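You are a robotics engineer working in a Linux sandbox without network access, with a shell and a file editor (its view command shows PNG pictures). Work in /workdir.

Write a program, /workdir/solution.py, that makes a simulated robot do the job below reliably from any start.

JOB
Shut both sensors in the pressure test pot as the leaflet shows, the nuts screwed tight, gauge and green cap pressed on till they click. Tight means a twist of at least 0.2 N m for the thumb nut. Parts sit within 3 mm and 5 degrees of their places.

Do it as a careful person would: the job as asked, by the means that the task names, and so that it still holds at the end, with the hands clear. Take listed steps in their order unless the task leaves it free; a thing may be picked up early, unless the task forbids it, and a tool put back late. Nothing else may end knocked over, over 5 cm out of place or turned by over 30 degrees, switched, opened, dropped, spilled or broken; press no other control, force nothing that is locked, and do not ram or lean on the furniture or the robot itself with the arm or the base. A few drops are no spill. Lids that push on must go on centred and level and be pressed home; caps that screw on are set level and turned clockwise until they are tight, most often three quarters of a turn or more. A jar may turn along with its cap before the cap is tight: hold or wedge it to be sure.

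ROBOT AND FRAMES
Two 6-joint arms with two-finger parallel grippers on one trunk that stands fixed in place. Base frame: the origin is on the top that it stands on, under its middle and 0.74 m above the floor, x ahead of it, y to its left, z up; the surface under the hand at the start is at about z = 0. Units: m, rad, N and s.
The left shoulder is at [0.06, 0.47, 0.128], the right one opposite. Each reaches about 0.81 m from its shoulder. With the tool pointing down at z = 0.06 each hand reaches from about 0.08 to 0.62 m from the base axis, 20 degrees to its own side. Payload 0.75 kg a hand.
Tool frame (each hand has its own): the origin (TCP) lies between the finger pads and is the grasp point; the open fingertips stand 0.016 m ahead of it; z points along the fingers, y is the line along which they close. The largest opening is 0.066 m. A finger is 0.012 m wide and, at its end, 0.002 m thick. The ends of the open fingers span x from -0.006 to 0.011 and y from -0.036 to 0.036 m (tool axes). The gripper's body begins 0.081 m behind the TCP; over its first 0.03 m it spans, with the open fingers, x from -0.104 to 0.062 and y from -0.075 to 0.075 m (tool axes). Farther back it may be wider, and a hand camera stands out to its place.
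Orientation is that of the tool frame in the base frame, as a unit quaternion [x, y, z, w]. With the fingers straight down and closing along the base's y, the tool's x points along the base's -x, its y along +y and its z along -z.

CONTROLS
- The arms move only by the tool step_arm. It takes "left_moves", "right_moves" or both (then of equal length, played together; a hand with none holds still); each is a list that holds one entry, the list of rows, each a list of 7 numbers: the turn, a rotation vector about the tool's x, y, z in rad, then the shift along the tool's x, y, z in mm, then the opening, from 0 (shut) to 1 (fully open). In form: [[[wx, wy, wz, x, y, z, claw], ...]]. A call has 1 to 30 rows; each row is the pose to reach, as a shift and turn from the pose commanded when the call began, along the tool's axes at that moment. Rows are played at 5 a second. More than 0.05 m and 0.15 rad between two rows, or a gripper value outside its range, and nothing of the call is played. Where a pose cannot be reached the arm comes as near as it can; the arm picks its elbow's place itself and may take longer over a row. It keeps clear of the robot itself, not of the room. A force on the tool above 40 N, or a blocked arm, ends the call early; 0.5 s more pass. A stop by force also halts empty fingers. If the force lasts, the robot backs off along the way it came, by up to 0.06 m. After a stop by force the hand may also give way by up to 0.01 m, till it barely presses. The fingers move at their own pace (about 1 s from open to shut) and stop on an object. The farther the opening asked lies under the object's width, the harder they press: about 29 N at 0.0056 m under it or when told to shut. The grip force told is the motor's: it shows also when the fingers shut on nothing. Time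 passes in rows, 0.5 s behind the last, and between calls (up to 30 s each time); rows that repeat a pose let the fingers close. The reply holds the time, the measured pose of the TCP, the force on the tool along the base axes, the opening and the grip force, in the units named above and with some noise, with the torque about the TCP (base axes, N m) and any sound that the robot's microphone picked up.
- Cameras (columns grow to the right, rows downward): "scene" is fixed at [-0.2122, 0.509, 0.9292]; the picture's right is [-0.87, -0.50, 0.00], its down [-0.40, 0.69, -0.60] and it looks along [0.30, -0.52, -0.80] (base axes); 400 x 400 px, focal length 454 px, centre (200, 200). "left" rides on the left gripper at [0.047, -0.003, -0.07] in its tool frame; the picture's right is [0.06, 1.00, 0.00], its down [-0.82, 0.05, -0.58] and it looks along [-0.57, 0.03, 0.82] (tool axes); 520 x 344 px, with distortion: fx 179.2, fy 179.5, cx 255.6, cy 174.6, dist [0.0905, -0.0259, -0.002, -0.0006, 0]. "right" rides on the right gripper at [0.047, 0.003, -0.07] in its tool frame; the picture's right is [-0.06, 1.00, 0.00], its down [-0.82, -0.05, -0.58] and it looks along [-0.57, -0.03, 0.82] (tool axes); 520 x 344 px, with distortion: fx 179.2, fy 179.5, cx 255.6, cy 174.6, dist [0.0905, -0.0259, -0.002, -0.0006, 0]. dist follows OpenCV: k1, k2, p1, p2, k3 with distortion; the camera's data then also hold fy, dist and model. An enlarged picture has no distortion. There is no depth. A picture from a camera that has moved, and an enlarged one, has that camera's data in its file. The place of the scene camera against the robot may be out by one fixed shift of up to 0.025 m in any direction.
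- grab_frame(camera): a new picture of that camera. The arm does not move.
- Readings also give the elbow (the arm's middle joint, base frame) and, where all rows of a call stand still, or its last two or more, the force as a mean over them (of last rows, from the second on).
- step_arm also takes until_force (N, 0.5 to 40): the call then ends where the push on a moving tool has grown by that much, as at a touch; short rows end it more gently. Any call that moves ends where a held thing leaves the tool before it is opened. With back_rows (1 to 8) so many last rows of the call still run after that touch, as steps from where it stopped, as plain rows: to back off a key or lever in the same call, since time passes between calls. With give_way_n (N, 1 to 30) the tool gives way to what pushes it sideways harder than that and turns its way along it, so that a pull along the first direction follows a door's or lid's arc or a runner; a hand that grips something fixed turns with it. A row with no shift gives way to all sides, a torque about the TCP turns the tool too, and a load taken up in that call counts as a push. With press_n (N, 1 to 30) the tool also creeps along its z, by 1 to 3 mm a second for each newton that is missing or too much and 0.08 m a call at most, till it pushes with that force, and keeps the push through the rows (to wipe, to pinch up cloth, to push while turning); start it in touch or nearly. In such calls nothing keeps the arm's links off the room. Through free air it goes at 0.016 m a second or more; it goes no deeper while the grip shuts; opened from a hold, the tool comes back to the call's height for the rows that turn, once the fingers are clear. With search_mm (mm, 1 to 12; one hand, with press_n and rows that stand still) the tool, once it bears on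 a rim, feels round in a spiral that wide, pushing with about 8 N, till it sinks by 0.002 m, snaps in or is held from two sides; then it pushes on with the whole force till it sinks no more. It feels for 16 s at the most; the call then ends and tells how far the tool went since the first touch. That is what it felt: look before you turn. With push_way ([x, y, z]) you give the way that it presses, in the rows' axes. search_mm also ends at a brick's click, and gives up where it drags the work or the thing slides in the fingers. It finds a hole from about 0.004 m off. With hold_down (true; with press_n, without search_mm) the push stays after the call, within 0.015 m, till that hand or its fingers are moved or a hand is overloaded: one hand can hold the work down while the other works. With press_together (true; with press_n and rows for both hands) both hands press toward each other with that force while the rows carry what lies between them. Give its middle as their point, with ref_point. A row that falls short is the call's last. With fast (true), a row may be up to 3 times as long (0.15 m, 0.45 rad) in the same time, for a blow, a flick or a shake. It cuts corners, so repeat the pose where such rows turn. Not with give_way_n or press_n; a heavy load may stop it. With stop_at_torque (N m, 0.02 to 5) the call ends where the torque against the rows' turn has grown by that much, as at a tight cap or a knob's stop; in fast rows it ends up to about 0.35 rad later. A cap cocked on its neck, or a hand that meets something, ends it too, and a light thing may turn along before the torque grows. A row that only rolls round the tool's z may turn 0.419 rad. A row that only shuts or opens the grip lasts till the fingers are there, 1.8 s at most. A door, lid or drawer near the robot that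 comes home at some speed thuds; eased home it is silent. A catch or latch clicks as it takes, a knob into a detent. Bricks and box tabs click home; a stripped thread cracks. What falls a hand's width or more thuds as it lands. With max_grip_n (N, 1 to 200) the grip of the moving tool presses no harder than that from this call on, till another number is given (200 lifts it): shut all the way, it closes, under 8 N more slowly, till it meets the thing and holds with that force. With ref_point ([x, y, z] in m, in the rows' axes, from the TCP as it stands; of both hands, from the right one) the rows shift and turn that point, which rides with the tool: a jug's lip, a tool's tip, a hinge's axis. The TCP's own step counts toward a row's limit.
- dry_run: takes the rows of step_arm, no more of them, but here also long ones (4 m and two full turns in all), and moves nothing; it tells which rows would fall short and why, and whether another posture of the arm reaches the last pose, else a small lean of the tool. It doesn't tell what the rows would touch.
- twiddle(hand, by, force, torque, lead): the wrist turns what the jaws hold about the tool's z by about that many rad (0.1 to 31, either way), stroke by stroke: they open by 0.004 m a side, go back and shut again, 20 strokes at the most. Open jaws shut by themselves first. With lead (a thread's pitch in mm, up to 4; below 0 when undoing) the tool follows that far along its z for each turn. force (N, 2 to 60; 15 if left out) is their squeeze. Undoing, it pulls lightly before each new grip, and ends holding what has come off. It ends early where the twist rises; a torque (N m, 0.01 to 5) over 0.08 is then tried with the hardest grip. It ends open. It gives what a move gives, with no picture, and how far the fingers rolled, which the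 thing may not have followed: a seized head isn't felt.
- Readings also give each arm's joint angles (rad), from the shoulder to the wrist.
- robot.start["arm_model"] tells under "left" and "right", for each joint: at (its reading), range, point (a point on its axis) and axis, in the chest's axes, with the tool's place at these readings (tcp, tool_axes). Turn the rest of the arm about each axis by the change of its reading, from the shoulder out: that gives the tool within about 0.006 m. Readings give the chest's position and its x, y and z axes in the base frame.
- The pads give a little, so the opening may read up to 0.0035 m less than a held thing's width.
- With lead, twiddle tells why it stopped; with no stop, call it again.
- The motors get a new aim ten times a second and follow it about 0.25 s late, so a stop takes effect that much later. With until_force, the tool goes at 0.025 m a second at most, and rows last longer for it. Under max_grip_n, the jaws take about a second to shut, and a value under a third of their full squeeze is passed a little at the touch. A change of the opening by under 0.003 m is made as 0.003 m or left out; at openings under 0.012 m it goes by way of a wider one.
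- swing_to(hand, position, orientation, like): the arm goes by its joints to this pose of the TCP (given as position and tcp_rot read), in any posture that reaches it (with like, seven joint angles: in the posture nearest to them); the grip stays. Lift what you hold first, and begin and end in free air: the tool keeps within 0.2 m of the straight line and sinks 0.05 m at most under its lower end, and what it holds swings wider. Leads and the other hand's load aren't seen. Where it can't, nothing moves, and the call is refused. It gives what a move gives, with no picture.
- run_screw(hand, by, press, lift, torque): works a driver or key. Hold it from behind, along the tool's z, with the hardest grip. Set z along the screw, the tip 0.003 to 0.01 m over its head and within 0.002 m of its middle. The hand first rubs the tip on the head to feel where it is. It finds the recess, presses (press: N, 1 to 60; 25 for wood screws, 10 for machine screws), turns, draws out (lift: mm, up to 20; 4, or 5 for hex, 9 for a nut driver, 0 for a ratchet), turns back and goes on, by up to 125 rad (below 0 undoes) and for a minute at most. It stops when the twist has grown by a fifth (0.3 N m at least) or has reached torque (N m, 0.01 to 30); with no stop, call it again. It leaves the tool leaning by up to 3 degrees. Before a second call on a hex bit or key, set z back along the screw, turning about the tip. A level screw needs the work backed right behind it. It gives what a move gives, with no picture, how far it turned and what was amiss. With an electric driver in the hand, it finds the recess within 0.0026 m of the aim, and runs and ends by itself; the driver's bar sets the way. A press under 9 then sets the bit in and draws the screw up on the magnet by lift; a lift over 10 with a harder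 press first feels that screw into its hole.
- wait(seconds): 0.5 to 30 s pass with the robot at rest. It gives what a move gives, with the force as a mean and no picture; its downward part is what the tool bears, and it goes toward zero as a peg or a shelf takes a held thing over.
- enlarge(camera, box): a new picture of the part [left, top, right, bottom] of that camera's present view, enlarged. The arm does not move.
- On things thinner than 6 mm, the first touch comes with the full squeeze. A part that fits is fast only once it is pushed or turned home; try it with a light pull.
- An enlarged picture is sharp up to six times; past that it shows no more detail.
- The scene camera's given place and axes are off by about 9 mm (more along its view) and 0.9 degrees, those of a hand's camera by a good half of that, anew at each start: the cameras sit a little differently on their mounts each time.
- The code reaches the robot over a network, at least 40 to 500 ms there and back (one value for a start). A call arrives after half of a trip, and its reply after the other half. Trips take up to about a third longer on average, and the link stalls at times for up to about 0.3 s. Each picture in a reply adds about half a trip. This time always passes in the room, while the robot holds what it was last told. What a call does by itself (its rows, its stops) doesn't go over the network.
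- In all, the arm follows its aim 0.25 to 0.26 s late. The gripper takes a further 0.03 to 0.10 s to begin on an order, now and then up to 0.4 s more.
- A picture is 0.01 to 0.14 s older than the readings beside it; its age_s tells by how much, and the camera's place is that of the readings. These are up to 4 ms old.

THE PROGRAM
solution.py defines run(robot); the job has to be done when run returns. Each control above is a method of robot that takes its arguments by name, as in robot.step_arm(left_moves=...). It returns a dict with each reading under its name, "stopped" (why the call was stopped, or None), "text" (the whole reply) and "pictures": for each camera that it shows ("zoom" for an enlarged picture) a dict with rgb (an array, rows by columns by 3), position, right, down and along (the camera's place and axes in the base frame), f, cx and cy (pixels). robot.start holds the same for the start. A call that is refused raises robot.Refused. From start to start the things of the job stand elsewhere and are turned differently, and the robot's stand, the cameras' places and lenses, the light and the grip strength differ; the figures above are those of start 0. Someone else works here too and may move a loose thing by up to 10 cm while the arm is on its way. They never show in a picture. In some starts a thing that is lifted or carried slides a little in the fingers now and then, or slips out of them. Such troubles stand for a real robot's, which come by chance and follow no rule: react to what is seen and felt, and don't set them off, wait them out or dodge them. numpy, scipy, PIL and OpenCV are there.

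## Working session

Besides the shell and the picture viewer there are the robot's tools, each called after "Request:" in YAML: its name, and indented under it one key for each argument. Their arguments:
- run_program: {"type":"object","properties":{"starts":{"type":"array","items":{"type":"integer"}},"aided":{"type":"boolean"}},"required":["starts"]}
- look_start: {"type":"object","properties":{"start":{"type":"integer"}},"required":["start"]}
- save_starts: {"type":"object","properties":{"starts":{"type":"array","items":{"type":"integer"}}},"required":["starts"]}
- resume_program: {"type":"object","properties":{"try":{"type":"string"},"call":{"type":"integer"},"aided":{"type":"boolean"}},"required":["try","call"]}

Start 0 reads:
t: 0.0
left_position: [0.397, 0.4694, 0.2678]
left_tcp_rot: [-0.001, 1.0, 0.001, -0.004]
left_contact_force: [-0.5, -0.1, -0.6]
left_ft_torque: [-0.01, 0.04, 0.02]
left_gripper_width: 0.066
left_grasp_force: 0.1
left_joint angles: [0.002, -0.063, 0.0, 1.511, -0.002, 1.702, 0.003]
left_elbow: [0.101, 0.4699, 0.4309]
right_position: [0.3106, -0.3512, 0.2731]
right_tcp_rot: [-0.002, 1.0, -0.001, -0.004]
right_contact_force: [0.5, 0.1, -1.1]
right_ft_torque: [0.01, 0.0, -0.01]
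right_gripper_width: 0.066
right_grasp_force: 0.0
right_joint angles: [0.442, -0.255, 0.0, 1.695, 0.002, 1.712, 0.436]
right_elbow: [0.043, -0.4781, 0.433]
chest position: [0.0, 0.0, 0.128]
chest axes: [[1.0, -0.0002, 0.0], [0.0002, 1.0, 0.0], [0.0, 0.0, 1.0]]
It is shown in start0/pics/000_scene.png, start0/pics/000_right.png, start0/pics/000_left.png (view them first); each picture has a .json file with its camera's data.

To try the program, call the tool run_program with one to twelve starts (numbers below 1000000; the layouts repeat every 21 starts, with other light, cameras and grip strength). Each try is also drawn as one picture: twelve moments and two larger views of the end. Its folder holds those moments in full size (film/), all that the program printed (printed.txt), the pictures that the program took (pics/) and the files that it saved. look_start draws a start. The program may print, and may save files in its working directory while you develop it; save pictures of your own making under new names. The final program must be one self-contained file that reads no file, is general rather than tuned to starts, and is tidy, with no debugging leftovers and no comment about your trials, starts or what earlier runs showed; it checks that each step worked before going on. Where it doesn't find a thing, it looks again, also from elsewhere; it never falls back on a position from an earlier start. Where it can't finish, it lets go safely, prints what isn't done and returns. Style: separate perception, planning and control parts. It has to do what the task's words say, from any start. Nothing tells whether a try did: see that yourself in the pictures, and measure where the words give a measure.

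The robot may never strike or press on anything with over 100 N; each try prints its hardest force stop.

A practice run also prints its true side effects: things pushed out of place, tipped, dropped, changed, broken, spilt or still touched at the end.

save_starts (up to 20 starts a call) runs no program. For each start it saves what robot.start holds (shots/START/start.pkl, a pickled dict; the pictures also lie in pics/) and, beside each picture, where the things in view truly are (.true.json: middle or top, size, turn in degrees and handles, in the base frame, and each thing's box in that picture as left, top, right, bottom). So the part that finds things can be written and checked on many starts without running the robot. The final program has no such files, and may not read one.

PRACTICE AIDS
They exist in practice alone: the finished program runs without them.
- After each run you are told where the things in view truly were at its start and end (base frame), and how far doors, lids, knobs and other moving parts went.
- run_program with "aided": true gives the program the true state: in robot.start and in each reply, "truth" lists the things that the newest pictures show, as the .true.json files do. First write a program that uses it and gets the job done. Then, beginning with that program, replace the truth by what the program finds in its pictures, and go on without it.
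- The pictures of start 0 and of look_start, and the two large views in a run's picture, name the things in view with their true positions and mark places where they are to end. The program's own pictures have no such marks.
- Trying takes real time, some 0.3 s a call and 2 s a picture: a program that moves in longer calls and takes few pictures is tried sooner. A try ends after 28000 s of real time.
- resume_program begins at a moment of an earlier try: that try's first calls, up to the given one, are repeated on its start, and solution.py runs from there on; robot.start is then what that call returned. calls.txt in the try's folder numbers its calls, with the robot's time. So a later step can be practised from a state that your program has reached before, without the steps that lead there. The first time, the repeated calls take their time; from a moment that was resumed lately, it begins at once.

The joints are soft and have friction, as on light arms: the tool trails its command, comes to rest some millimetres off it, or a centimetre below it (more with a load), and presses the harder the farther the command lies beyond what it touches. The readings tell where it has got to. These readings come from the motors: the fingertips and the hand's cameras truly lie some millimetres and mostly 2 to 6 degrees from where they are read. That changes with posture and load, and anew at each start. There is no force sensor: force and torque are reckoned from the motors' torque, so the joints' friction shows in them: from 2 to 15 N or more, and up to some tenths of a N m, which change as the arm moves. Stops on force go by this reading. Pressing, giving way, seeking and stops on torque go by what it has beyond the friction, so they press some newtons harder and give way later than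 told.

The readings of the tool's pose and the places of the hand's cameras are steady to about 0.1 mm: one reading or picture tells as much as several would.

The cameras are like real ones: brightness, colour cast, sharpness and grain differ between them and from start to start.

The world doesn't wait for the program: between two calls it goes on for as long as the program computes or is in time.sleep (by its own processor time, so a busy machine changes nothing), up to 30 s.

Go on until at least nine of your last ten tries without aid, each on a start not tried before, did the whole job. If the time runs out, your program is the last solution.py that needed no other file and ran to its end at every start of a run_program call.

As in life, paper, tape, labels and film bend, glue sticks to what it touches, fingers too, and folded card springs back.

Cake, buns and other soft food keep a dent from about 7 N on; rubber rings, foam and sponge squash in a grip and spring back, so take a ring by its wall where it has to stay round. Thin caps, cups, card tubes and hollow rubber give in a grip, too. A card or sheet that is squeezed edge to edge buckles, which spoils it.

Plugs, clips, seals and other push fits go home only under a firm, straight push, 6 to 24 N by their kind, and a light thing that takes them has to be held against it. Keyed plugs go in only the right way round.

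```bash
cd /workdir; ls -laR . | head -50; cat start0/pics/*.json; nproc; free -g; python3 -c "import cv2, scipy, numpy; print(cv2.__version__, scipy.__version__, numpy.__version__)"; pip list 2>/dev/null | head -80
```

```text
.:
total 16
drwxr-xr-x  4 agent agent 4096 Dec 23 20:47 .
drwxr-xr-x 22 root  root  4096 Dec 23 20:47 ..
drwxr-xr-x  2 agent agent 4096 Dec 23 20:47 pics
drwxr-xr-x  3 agent agent 4096 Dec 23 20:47 start0

./pics:
total 8
drwxr-xr-x 2 agent agent 4096 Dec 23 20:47 .
drwxr-xr-x 4 agent agent 4096 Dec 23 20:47 ..

./start0:
total 12
drwxr-xr-x 3 agent agent 4096 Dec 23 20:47 .
drwxr-xr-x 4 agent agent 4096 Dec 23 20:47 ..
drwxr-xr-x 2 agent agent 4096 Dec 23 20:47 pics

./start0/pics:
total 676
drwxr-xr-x 2 agent agent   4096 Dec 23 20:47 .
drwxr-xr-x 3 agent agent   4096 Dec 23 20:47 ..
-rw-r--r-- 1 agent agent    274 Jan  1  1970 000_left.json
-rw-r--r-- 1 agent agent 175146 Jan  1  1970 000_left.png
-rw-r--r-- 1 agent agent    279 Jan  1  1970 000_right.json
-rw-r--r-- 1 agent agent 243822 Jan  1  1970 000_right.png
-rw-r--r-- 1 agent agent    198 Jan  1  1970 000_scene.json
-rw-r--r-- 1 agent agent 247295 Jan  1  1970 000_scene.png
{"position": [0.3495, 0.4664, 0.3372], "right": [-0.0609, 0.9981, 0.002], "down": [0.8208, 0.049, 0.5691], "along": [0.568, 0.0363, -0.8223], "f": 179.2, "cx": 255.6, "cy": 174.6, "fy": 179.5, "dist": [0.0905, -0.0259, -0.002, -0.0006, 0], "model": "radial", "age_s": 0.114}{"position": [0.2643, -0.3489, 0.3439], "right": [0.0568, 0.9984, -0.0027], "down": [0.821, -0.0452, 0.5692], "along": [0.5682, -0.0345, -0.8222], "f": 179.2, "cx": 255.6, "cy": 174.6, "fy": 179.5, "dist": [0.0905, -0.0259, -0.002, -0.0006, 0], "model": "radial", "age_s": 0.093}{"position": [-0.2122, 0.509, 0.9292], "right": [-0.867, -0.4982, 0.0],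 "down": [-0.3982, 0.6929, -0.6011], "along": [0.2995, -0.5212, -0.7992], "f": 453.8, "cx": 200.0, "cy": 200.0, "age_s": 0.089}2
               total        used        free      shared  buff/cache   available
Mem:               3           0           3           0           0           3
Swap:              0           0           0
4.12.0 1.16.1 2.3.5
```

View /workdir/start0/pics/000_scene.png

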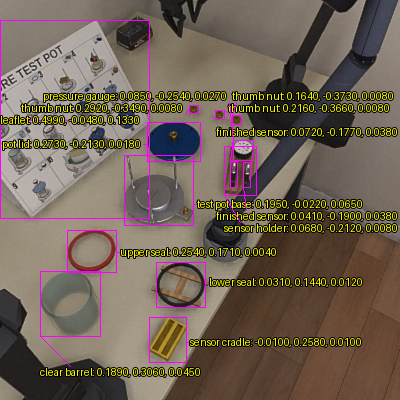

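View /workdir/start0/pics/000_right.png

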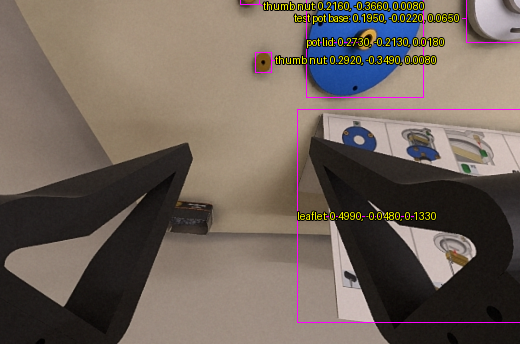

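View /workdir/start0/pics/000_left.png

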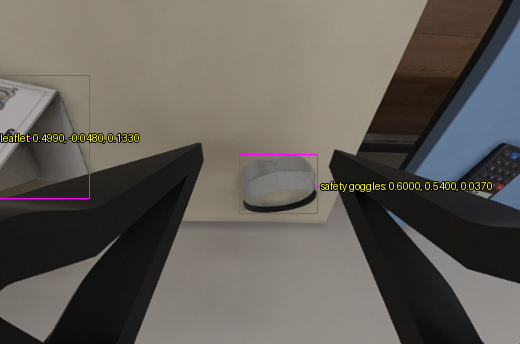

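Request:
save_starts:
  starts: [0,1,2,3,4,5,6,7,8,9,10,11,12,13,14,15,16,17,18,19]

```text
shots/0: start.pkl, pics/000_scene.true.json, pics/000_right.true.json, pics/000_left.true.json
shots/1: start.pkl, pics/000_scene.true.json, pics/000_right.true.json, pics/000_left.true.json
shots/2: start.pkl, pics/000_scene.true.json, pics/000_right.true.json, pics/000_left.true.json
shots/3: start.pkl, pics/000_scene.true.json, pics/000_right.true.json, pics/000_left.true.json
shots/4: start.pkl, pics/000_scene.true.json, pics/000_right.true.json, pics/000_left.true.json
shots/5: start.pkl, pics/000_scene.true.json, pics/000_right.true.json, pics/000_left.true.json
shots/6: start.pkl, pics/000_scene.true.json, pics/000_right.true.json, pics/000_left.true.json
shots/7: start.pkl, pics/000_scene.true.json, pics/000_right.true.json, pics/000_left.true.json
shots/8: start.pkl, pics/000_scene.true.json, pics/000_right.true.json, pics/000_left.true.json
shots/9: start.pkl, pics/000_scene.true.json, pics/000_right.true.json, pics/000_left.true.json
shots/10: start.pkl, pics/000_scene.true.json, pics/000_right.true.json, pics/000_left.true.json
shots/11: start.pkl, pics/000_scene.true.json, pics/000_right.true.json, pics/000_left.true.json
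shots/12: start.pkl, pics/000_scene.true.json, pics/000_right.true.json, pics/000_left.true.json
shots/13: start.pkl, pics/000_scene.true.json, pics/000_right.true.json, pics/000_left.true.json
shots/14: start.pkl, pics/000_scene.true.json, pics/000_right.true.json, pics/000_left.true.json
shots/15: start.pkl, pics/000_scene.true.json, pics/000_right.true.json, pics/000_left.true.json
shots/16: start.pkl, pics/000_scene.true.json, pics/000_right.true.json, pics/000_left.true.json
shots/17: start.pkl, pics/000_scene.true.json, pics/000_right.true.json, pics/000_left.true.json
shots/18: start.pkl, pics/000_scene.true.json, pics/000_right.true.json, pics/000_left.true.json
shots/19: start.pkl, pics/000_scene.true.json, pics/000_right.true.json, pics/000_left.true.json
```

```bash
cd /workdir; cat > solution.py <<'EOF'
import numpy as np
from PIL import Image
def run(robot):
    print({k:v for k,v in robot.start.items() if k not in('pictures',)})
    for i,b in enumerate([[0,20,200,220],[0,40,80,120],[60,30,140,110],[0,100,80,180],[60,90,140,170],[0,150,80,230],[110,110,210,230],[180,90,270,200],[140,250,220,370],[30,220,130,340]]):
        r=robot.enlarge(camera='scene',box=b)
        p=r['pictures']['zoom']
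        print(b,p['rgb'].shape,{k:v for k,v in p.items() if k!='rgb'})
        print(r['text'])
EOF
```

```text
(no output)
```

Request:
run_program:
  starts: [0]
  aided: true

```text
start 0: the program ran to its end; ended at 5 s after 10 calls; force stops 0; side effects: none; picture: runs/002_start0/film.png
truly, at the start (base frame, m): test pot base middle [0.195, -0.022, 0.065], turned -90.0 degrees; lower seal middle [0.031, 0.144, 0.012], turned -80.0 degrees; sensor cradle middle [-0.01, 0.258, 0.01], turned -88.0 degrees; finished sensor middle [0.041, -0.19, 0.038], turned -68.0 degrees; finished sensor middle [0.072, -0.177, 0.038], turned -68.0 degrees; clear barrel middle [0.189, 0.306, 0.045], turned -89.0 degrees; upper seal middle [0.254, 0.171, 0.004], turned -85.0 degrees; pot lid middle [0.273, -0.213, 0.018], turned -80.0 degrees; thumb nut middle [0.216, -0.366, 0.008], turned -96.0 degrees; thumb nut middle [0.164, -0.373, 0.008], turned -81.0 degrees; thumb nut middle [0.292, -0.349, 0.008], turned -85.0 degrees; pressure gauge middle [0.085, -0.254, 0.027], turned -68.0 degrees; safety goggles middle [0.6, 0.54, 0.037], turned -76.0 degrees; sensor holder middle [0.068, -0.212, 0.008], turned -68.0 degrees; leaflet middle [0.499, -0.048, 0.133], turned -98.0 degrees
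truly, at the end (base frame, m): test pot base middle [0.195, -0.022, 0.065], turned -90.0 degrees; lower seal middle [0.031, 0.144, 0.012], turned -80.0 degrees; sensor cradle middle [-0.01, 0.258, 0.01], turned -88.0 degrees; finished sensor middle [0.041, -0.19, 0.038], turned -68.0 degrees; finished sensor middle [0.072, -0.177, 0.038], turned -68.0 degrees; clear barrel middle [0.189, 0.306, 0.045], turned -89.0 degrees; upper seal middle [0.254, 0.171, 0.004], turned -85.0 degrees; pot lid middle [0.273, -0.213, 0.018], turned -80.0 degrees; thumb nut middle [0.216, -0.366, 0.008], turned -96.0 degrees; thumb nut middle [0.164, -0.373, 0.008], turned -81.0 degrees; thumb nut middle [0.292, -0.349, 0.008], turned -85.0 degrees; pressure gauge middle [0.085, -0.254, 0.027], turned -68.0 degrees; safety goggles middle [0.6, 0.54, 0.037], turned -76.0 degrees; sensor holder middle [0.068, -0.212, 0.008], turned -68.0 degrees; leaflet middle [0.499, -0.048, 0.133], turned -98.0 degrees
': array([-0.2122,  0.509 ,  0.9292]), 'right': array([-0.867 , -0.4982,  0.    ]), 'down': array([-0.3982,  0.6929, -0.6011]), 'along': array([ 0.2995, -0.5212, -0.7992]), 'f': 2269.0, 'cx': 700.0, 'cy': 850.0, 'age_s': 0.104}
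5.00 times; it has an f, cx and cy of its own
[0, 100, 80, 180] (400, 400, 3) {'position': array([-0.2122,  0.509 ,  0.9292]), 'right': array([-0.867 , -0.4982,  0.    ]), 'down': array([-0.3982,  0.6929, -0.6011]), 'along': array([ 0.2995, -0.5212, -0.7992]), 'f': 2269.0, 'cx': 1000.0, 'cy': 500.0, 'age_s': 0.092}
5.00 times; it has an f, cx and cy of its own
[60, 90, 140, 170] (400, 400, 3) {'position': array([-0.2122,  0.509 ,  0.9292]), 'right': array([-0.867 , -0.4982,  0.    ]), 'down': array([-0.3982,  0.6929, -0.6011]), 'along': array([ 0.2995, -0.5212, -0.7992]), 'f': 2269.0, 'cx': 700.0, 'cy': 550.0, 'age_s': 0.113}
5.00 times; it has an f, cx and cy of its own
[0, 150, 80, 230] (400, 400, 3) {'position': array([-0.2122,  0.509 ,  0.9292]), 'right': array([-0.867 , -0.4982,  0.    ]), 'down': array([-0.3982,  0.6929, -0.6011]), 'along': array([ 0.2995, -0.5212, -0.7992]), 'f': 2269.0, 'cx': 1000.0, 'cy': 250.0, 'age_s': 0.114}
5.00 times; it has an f, cx and cy of its own
[110, 110, 210, 230] (400, 400, 3) {'position': array([-0.2122,  0.509 ,  0.9292]), 'right': array([-0.867 , -0.4982,  0.    ]), 'down': array([-0.3982,  0.6929, -0.6011]), 'along': array([ 0.2995, -0.5212, -0.7992]), 'f': 1512.6, 'cx': 333.3, 'cy': 300.0, 'age_s': 0.092}
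3.33 times; it has an f, cx and cy of its own
[180, 90, 270, 200] (400, 400, 3) {'position': array([-0.2122,  0.509 ,  0.9292]), 'right': array([-0.867 , -0.4982,  0.    ]), 'down': array([-0.3982,  0.6929, -0.6011]), 'along': array([ 0.2995, -0.5212, -0.7992]), 'f': 1650.1, 'cx': 109.1, 'cy': 400.0, 'age_s': 0.099}
3.64 times; it has an f, cx and cy of its own
[140, 250, 220, 370] (400, 400, 3) {'position': array([-0.2122,  0.509 ,  0.9292]), 'right': array([-0.867 , -0.4982,  0.    ]), 'down': array([-0.3982,  0.6929, -0.6011]), 'along': array([ 0.2995, -0.5212, -0.7992]), 'f': 1512.6, 'cx': 266.7, 'cy': -166.7, 'age_s': 0.097}
3.33 times; it has an f, cx and cy of its own
[30, 220, 130, 340] (400, 400, 3) {'position': array([-0.2122,  0.509 ,  0.9292]), 'right': array([-0.867 , -0.4982,  0.    ]), 'down': array([-0.3982,  0.6929, -0.6011]), 'along': array([ 0.2995, -0.5212, -0.7992]), 'f': 1512.6, 'cx': 600.0, 'cy': -66.7, 'age_s': 0.088}
3.33 times; it has an f, cx and cy of its own
```

```bash
cd /workdir; ls -R runs/002_start0 | head -60; head -c 5000 runs/002_start0/printed.txt; echo; cat shots/0/pics/000_scene.true.json; cat runs/002_start0/calls.txt
```

```text
runs/002_start0:
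calls.txt
film
film.png
pics
printed.txt
solution.py

runs/002_start0/film:
00_0s.png
01_0s.png
02_0s.png
03_0s.png
04_0s.png
05_0s.png
06_5s.png
07_5s.png
08_5s.png
09_5s.png
10_5s.png
11_5s.png

runs/002_start0/pics:
000_left.json
000_left.png
000_right.json
000_right.png
000_scene.json
000_scene.png
001_zoom.json
001_zoom.png
002_zoom.json
002_zoom.png
003_zoom.json
003_zoom.png
004_zoom.json
004_zoom.png
005_zoom.json
005_zoom.png
006_zoom.json
006_zoom.png
007_zoom.json
007_zoom.png
008_zoom.json
008_zoom.png
009_zoom.json
009_zoom.png
010_zoom.json
010_zoom.png
{'stopped': None, 'text': 't: 0.0\nleft_position: [0.397, 0.4694, 0.2678]\nleft_tcp_rot: [-0.001, 1.0, 0.001, -0.004]\nleft_contact_force: [-0.5, -0.1, -0.6]\nleft_ft_torque: [-0.01, 0.04, 0.02]\nleft_gripper_width: 0.066\nleft_grasp_force: 0.1\nleft_joint angles: [0.002, -0.063, 0.0, 1.511, -0.002, 1.702, 0.003]\nleft_elbow: [0.101, 0.4699, 0.4309]\nright_position: [0.3106, -0.3512, 0.2731]\nright_tcp_rot: [-0.002, 1.0, -0.001, -0.004]\nright_contact_force: [0.5, 0.1, -1.1]\nright_ft_torque: [0.01, 0.0, -0.01]\nright_gripper_width: 0.066\nright_grasp_force: 0.0\nright_joint angles: [0.442, -0.255, 0.0, 1.695, 0.002, 1.712, 0.436]\nright_elbow: [0.043, -0.4781, 0.433]\nchest position: [0.0, 0.0, 0.128]\nchest axes: [[1.0, -0.0002, 0.0], [0.0002, 1.0, 0.0], [0.0, 0.0, 1.0]]', 't': 0.0, 'left_position': [0.397, 0.4694, 0.2678], 'left_tcp_rot': [-0.001, 1.0, 0.001, -0.004], 'left_contact_force': [-0.5, -0.1, -0.6], 'left_ft_torque': [-0.01, 0.04, 0.02], 'left_gripper_width': 0.066, 'left_grasp_force': 0.1, 'left_joint angles': [0.002, -0.063, 0.0, 1.511, -0.002, 1.702, 0.003], 'left_elbow': [0.101, 0.4699, 0.4309], 'right_position': [0.3106, -0.3512, 0.2731], 'right_tcp_rot': [-0.002, 1.0, -0.001, -0.004], 'right_contact_force':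 [0.5, 0.1, -1.1], 'right_ft_torque': [0.01, 0.0, -0.01], 'right_gripper_width': 0.066, 'right_grasp_force': 0.0, 'right_joint angles': [0.442, -0.255, 0.0, 1.695, 0.002, 1.712, 0.436], 'right_elbow': [0.043, -0.4781, 0.433], 'chest position': [0.0, 0.0, 0.128], 'chest axes': [[1.0, -0.0002, 0.0], [0.0002, 1.0, 0.0], [0.0, 0.0, 1.0]], 'truth': [{'name': 'test pot base', 'centre': [0.195, -0.022, 0.065], 'size': [0.148, 0.178, 0.13], 'yaw': -90.0, 'tilt': 0, 'foot_top_z': [0.0, 0.13]}, {'name': 'lower seal', 'centre': [0.031, 0.144, 0.012], 'size': [0.105, 0.105, 0.006], 'yaw': -80.0, 'tilt': 0, 'foot_top_z': [0.009, 0.015]}, {'name': 'sensor cradle', 'centre': [-0.01, 0.258, 0.01], 'size': [0.074, 0.042, 0.02], 'yaw': -88.0, 'tilt': 0, 'foot_top_z': [0.0, 0.02]}, {'name': 'finished sensor', 'centre': [0.041, -0.19, 0.038], 'size': [0.068, 0.012, 0.068], 'yaw': -68.0, 'tilt': 0, 'foot_top_z': [0.004, 0.072]}, {'name': 'finished sensor', 'centre': [0.072, -0.177, 0.038], 'size': [0.068, 0.012, 0.068], 'yaw': -68.0, 'tilt': 0, 'foot_top_z': [0.004, 0.072]}, {'name': 'clear barrel', 'centre': [0.189, 0.306, 0.045], 'size': [0.1, 0.1, 0.09], 'yaw': -89.0, 'tilt': 0, 'foot_top_z': [0.0, 0.09]}, {'name': 'upper seal', 'centre': [0.254, 0.171, 0.004], 'size': [0.108, 0.108, 0.008], 'yaw': -85.0, 'tilt': 0, 'foot_top_z': [0.0, 0.008]}, {'name': 'pot lid', 'centre': [0.273, -0.213, 0.018], 'size': [0.144, 0.144, 0.035], 'yaw': -80.0, 'tilt': 0, 'foot_top_z': [0.0, 0.035]}, {'name': 'thumb nut', 'centre': [0.216, -0.366, 0.008], 'size': [0.025, 0.025, 0.015], 'yaw': -96.0, 'tilt': 0, 'foot_top_z': [0.0, 0.015]}, {'name': 'thumb nut', 'centre': [0.164, -0.373, 0.008], 'size': [0.025, 0.025, 0.015], 'yaw': -81.0, 'tilt': 0, 'foot_top_z': [0.0, 0.015]}, {'name': 'thumb nut', 'centre':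 [0.292, -0.349, 0.008], 'size': [0.025, 0.025, 0.015], 'yaw': -85.0, 'tilt': 0, 'foot_top_z': [0.0, 0.015]}, {'name': 'pressure gauge', 'centre': [0.085, -0.254, 0.027], 'size': [0.05, 0.05, 0.043], 'yaw': -68.0, 'tilt': 0, 'foot_top_z': [0.005, 0.048]}, {'name': 'safety goggles', 'centre': [0.6, 0.54, 0.037], 'size': [0.164, 0.159, 0.076], 'yaw': -76.0, 'tilt': 1, 'foot_top_z': [-0.001, 0.076]}, {'name': 'sensor holder', 'centre': [0.068, -0.212, 0.008], 'size': [0.15, 0.068, 0.016], 'yaw': -68.0, 'tilt': 0, 'foot_top_z': [0.0, 0.016]}, {'name': 'leaflet', 'centre': [0.499, -0.048, 0.133], 'size': [0.42, 0.193, 0.265], 'yaw': -98.0, 'tilt': 0, 'foot_top_z': [0.0, 0.265]}], 'arm_model': {'left': {'at': [0.00227, -0.06196, 0.0, 1.51146, -0.00157, 1.701, 0.00279], 'range': [[-3.05433, 3.05433], [-1.81514, 1.22173], [0.0, 0.0], [0.03491, 3.10669], [-3.05433, 3.05433], [-1.8326, 2.19911], [-3.05433, 3.05433]], 'point': [[0.06, 0.47, -0.048], [0.06, 0.47, 0.0], [0.06, 0.47, 0.0], [0.1009, 0.4699, 0.3031], [0.2994, 0.4694, 0.3274], [0.3986, 0.4692, 0.3395], [0.3977, 0.4694, 0.2347]], 'axis': [[0.0, 0.0, -1.0], [0.0023, 1.0, 0.0], [0.0, 0.0, 0.0], [0.0023, 1.0, 0.0], [-0.9926, 0.0023, -0.1211], [0.0021, 1.0, 0.0016], [0.0088, -0.0016, 1.0]], 'slides': [False, False, False, False, False, False, False], 'tcp': [0.397, 0.4695, 0.1397], 'tool_axes': [[-1.0, -0.0015, 0.008], [-0.0014, 1.0, 0.0016], [-0.008, 0.0016, -1.0]]}, 'right': {'at': [0.44104, -0.25569, 0.0, 1.69437, 0.00192, 1.71164, 0.43703], 'range': [[-3.05433, 3.05433], [-1.81514, 1.22173], [0.0, 0.0], [0.03491, 3.10669], [-3.05433, 3.05433], [-1.8326, 2.19911], [-3.05433, 3.05433]], 'point': [[0.06, -0.47, -0.048], [0.06, -0.47, 0.0], [0.06, -0.47, 0.0], [0.0435, -0.4778, 0.3053], [0.2228, -0.3931, 0.3317], [0.3124, -0.3508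, 0.3448], [0.3115, -0.351, 0.2401]], 'axis': [[0.0, 0.0, 1.0], [-0.427, 0.9043, 0.0], [0.0, 0.0, 0.0], [-0.427, 0.9043, 0.0], [0.8964, 0.4232, 0.131
{"time_s": 0.0, "things": [{"name": "test pot base", "centre": [0.195, -0.022, 0.065], "size": [0.148, 0.178, 0.13], "yaw": -90.0, "tilt": 0, "foot_top_z": [0.0, 0.13], "box": [124, 155, 193, 225]}, {"name": "lower seal", "centre": [0.031, 0.144, 0.012], "size": [0.105, 0.105, 0.006], "yaw": -80.0, "tilt": 0, "foot_top_z": [0.009, 0.015], "box": [156, 262, 205, 307]}, {"name": "sensor cradle", "centre": [-0.01, 0.258, 0.01], "size": [0.074, 0.042, 0.02], "yaw": -88.0, "tilt": 0, "foot_top_z": [0.0, 0.02], "box": [149, 317, 186, 362]}, {"name": "finished sensor", "centre": [0.041, -0.19, 0.038], "size": [0.068, 0.012, 0.068], "yaw": -68.0, "tilt": 0, "foot_top_z": [0.004, 0.072], "box": [243, 162, 250, 187]}, {"name": "finished sensor", "centre": [0.072, -0.177, 0.038], "size": [0.068, 0.012, 0.068], "yaw": -68.0, "tilt": 0, "foot_top_z": [0.004, 0.072], "box": [230, 161, 237, 187]}, {"name": "clear barrel", "centre": [0.189, 0.306, 0.045], "size": [0.1, 0.1, 0.09], "yaw": -89.0, "tilt": 0, "foot_top_z": [0.0, 0.09], "box": [40, 271, 100, 336]}, {"name": "upper seal", "centre": [0.254, 0.171, 0.004], "size": [0.108, 0.108, 0.008], "yaw": -85.0, "tilt": 0, "foot_top_z": [0.0, 0.008], "box": [67, 230, 116, 272]}, {"name": "pot lid", "centre": [0.273, -0.213, 0.018], "size": [0.144, 0.144, 0.035], "yaw": -80.0, "tilt": 0, "foot_top_z": [0.0, 0.035], "box": [147, 122, 200, 161]}, {"name": "thumb nut", "centre": [0.216, -0.366, 0.008], "size": [0.025, 0.025, 0.015], "yaw": -96.0, "tilt": 0, "foot_top_z": [0.0, 0.015], "box": [215, 110, 224, 119]}, {"name": "thumb nut", "centre": [0.164, -0.373, 0.008], "size": [0.025, 0.025, 0.015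], "yaw": -81.0, "tilt": 0, "foot_top_z": [0.0, 0.015], "box": [232, 115, 241, 124]}, {"name": "thumb nut", "centre": [0.292, -0.349, 0.008], "size": [0.025, 0.025, 0.015], "yaw": -85.0, "tilt": 0, "foot_top_z": [0.0, 0.015], "box": [189, 105, 198, 113]}, {"name": "pressure gauge", "centre": [0.085, -0.254, 0.027], "size": [0.05, 0.05, 0.043], "yaw": -68.0, "tilt": 0, "foot_top_z": [0.005, 0.048], "box": [233, 140, 253, 160]}, {"name": "safety goggles", "centre": [0.6, 0.54, 0.037], "size": [0.164, 0.159, 0.076], "yaw": -76.0, "tilt": 1, "foot_top_z": [-0.001, 0.076]}, {"name": "sensor holder", "centre": [0.068, -0.212, 0.008], "size": [0.15, 0.068, 0.016], "yaw": -68.0, "tilt": 0, "foot_top_z": [0.0, 0.016], "box": [224, 146, 256, 195]}, {"name": "leaflet", "centre": [0.499, -0.048, 0.133], "size": [0.42, 0.193, 0.265], "yaw": -98.0, "tilt": 0, "foot_top_z": [0.0, 0.265], "box": [0, 20, 149, 218]}]}1 0.2 s enlarge
2 0.7 s enlarge
3 1.1 s enlarge
4 1.6 s enlarge
5 2.2 s enlarge
6 2.7 s enlarge
7 3.1 s enlarge
8 3.7 s enlarge
9 4.2 s enlarge
10 4.6 s enlarge
```

View /workdir/runs/002_start0/film.png

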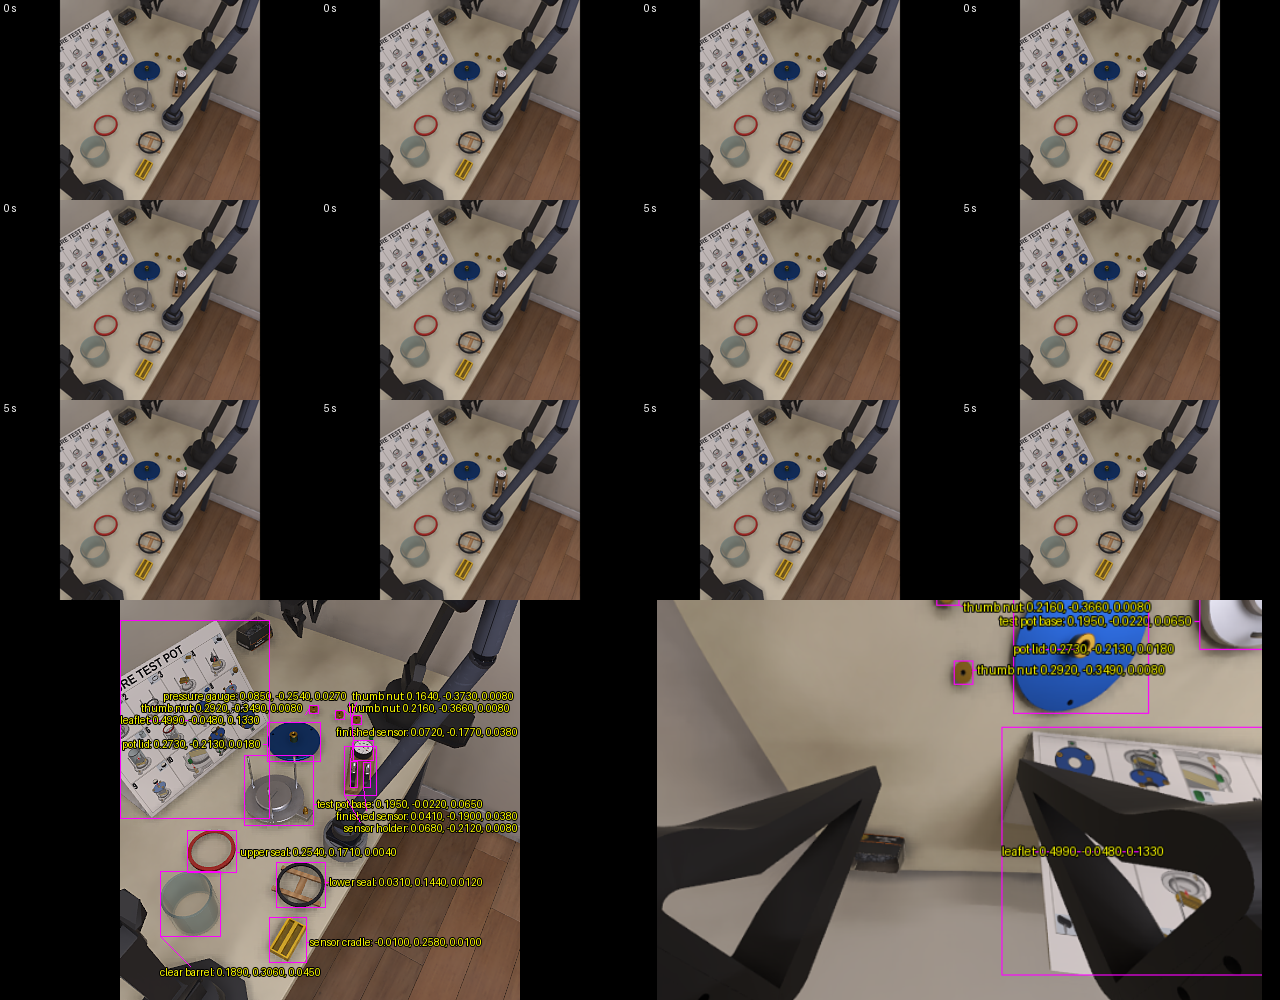

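```bash
cd /workdir; mkdir -p v; cat > mont.py <<'EOF'
import sys
from PIL import Image, ImageDraw
def mont(files,out,cols=3,scale=1,label=True):
    ims=[Image.open(f).convert('RGB') if isinstance(f,str) else Image.fromarray(f) for f in files]
    w=max(i.width for i in ims);h=max(i.height for i in ims)
    w=int(w*scale);h=int(h*scale)
    rows=(len(ims)+cols-1)//cols
    M=Image.new('RGB',(w*cols,h*rows))
    for k,i in enumerate(ims):
        i=i.resize((int(i.width*scale),int(i.height*scale)),Image.LANCZOS)
        if label:
            ImageDraw.Draw(i).text((3,3),files[k][-34:] if isinstance(files[k],str) else str(k),fill=(255,255,0))
        M.paste(i,((k%cols)*w,(k//cols)*h))
    M.save(out)
if __name__=='__main__':
    mont(sys.argv[4:],sys.argv[1],int(sys.argv[2]),float(sys.argv[3]))
EOF
python3 mont.py v/a.png 3 1.3 runs/002_start0/pics/00[1-6]_zoom.png; python3 mont.py v/b.png 2 1.7 runs/002_start0/pics/00[7-9]_zoom.png runs/002_start0/pics/010_zoom.png; grep -o "arm_model.*" runs/002_start0/printed.txt
```

```text
arm_model': {'left': {'at': [0.00227, -0.06196, 0.0, 1.51146, -0.00157, 1.701, 0.00279], 'range': [[-3.05433, 3.05433], [-1.81514, 1.22173], [0.0, 0.0], [0.03491, 3.10669], [-3.05433, 3.05433], [-1.8326, 2.19911], [-3.05433, 3.05433]], 'point': [[0.06, 0.47, -0.048], [0.06, 0.47, 0.0], [0.06, 0.47, 0.0], [0.1009, 0.4699, 0.3031], [0.2994, 0.4694, 0.3274], [0.3986, 0.4692, 0.3395], [0.3977, 0.4694, 0.2347]], 'axis': [[0.0, 0.0, -1.0], [0.0023, 1.0, 0.0], [0.0, 0.0, 0.0], [0.0023, 1.0, 0.0], [-0.9926, 0.0023, -0.1211], [0.0021, 1.0, 0.0016], [0.0088, -0.0016, 1.0]], 'slides': [False, False, False, False, False, False, False], 'tcp': [0.397, 0.4695, 0.1397], 'tool_axes': [[-1.0, -0.0015, 0.008], [-0.0014, 1.0, 0.0016], [-0.008, 0.0016, -1.0]]}, 'right':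 {'at': [0.44104, -0.25569, 0.0, 1.69437, 0.00192, 1.71164, 0.43703], 'range': [[-3.05433, 3.05433], [-1.81514, 1.22173], [0.0, 0.0], [0.03491, 3.10669], [-3.05433, 3.05433], [-1.8326, 2.19911], [-3.05433, 3.05433]], 'point': [[0.06, -0.47, -0.048], [0.06, -0.47, 0.0], [0.06, -0.47, 0.0], [0.0435, -0.4778, 0.3053], [0.2228, -0.3931, 0.3317], [0.3124, -0.3508, 0.3448], [0.3115, -0.351, 0.2401]], 'axis': [[0.0, 0.0, 1.0], [-0.427, 0.9043, 0.0], [0.0, 0.0, 0.0], [-0.427, 0.9043, 0.0], [0.8964, 0.4232, 0.1317], [-0.4272, 0.9042, 0.0019], [-0.0087, -0.002, -1.0]], 'slides': [False, False, False, False, False, False, False], 'tcp': [0.3108, -0.3512, 0.1451], 'tool_axes': [[-1.0, -0.0035, 0.0079], [-0.0036, 1.0, -0.002], [-0.0079, -0.002, -1.0]]}}}
```

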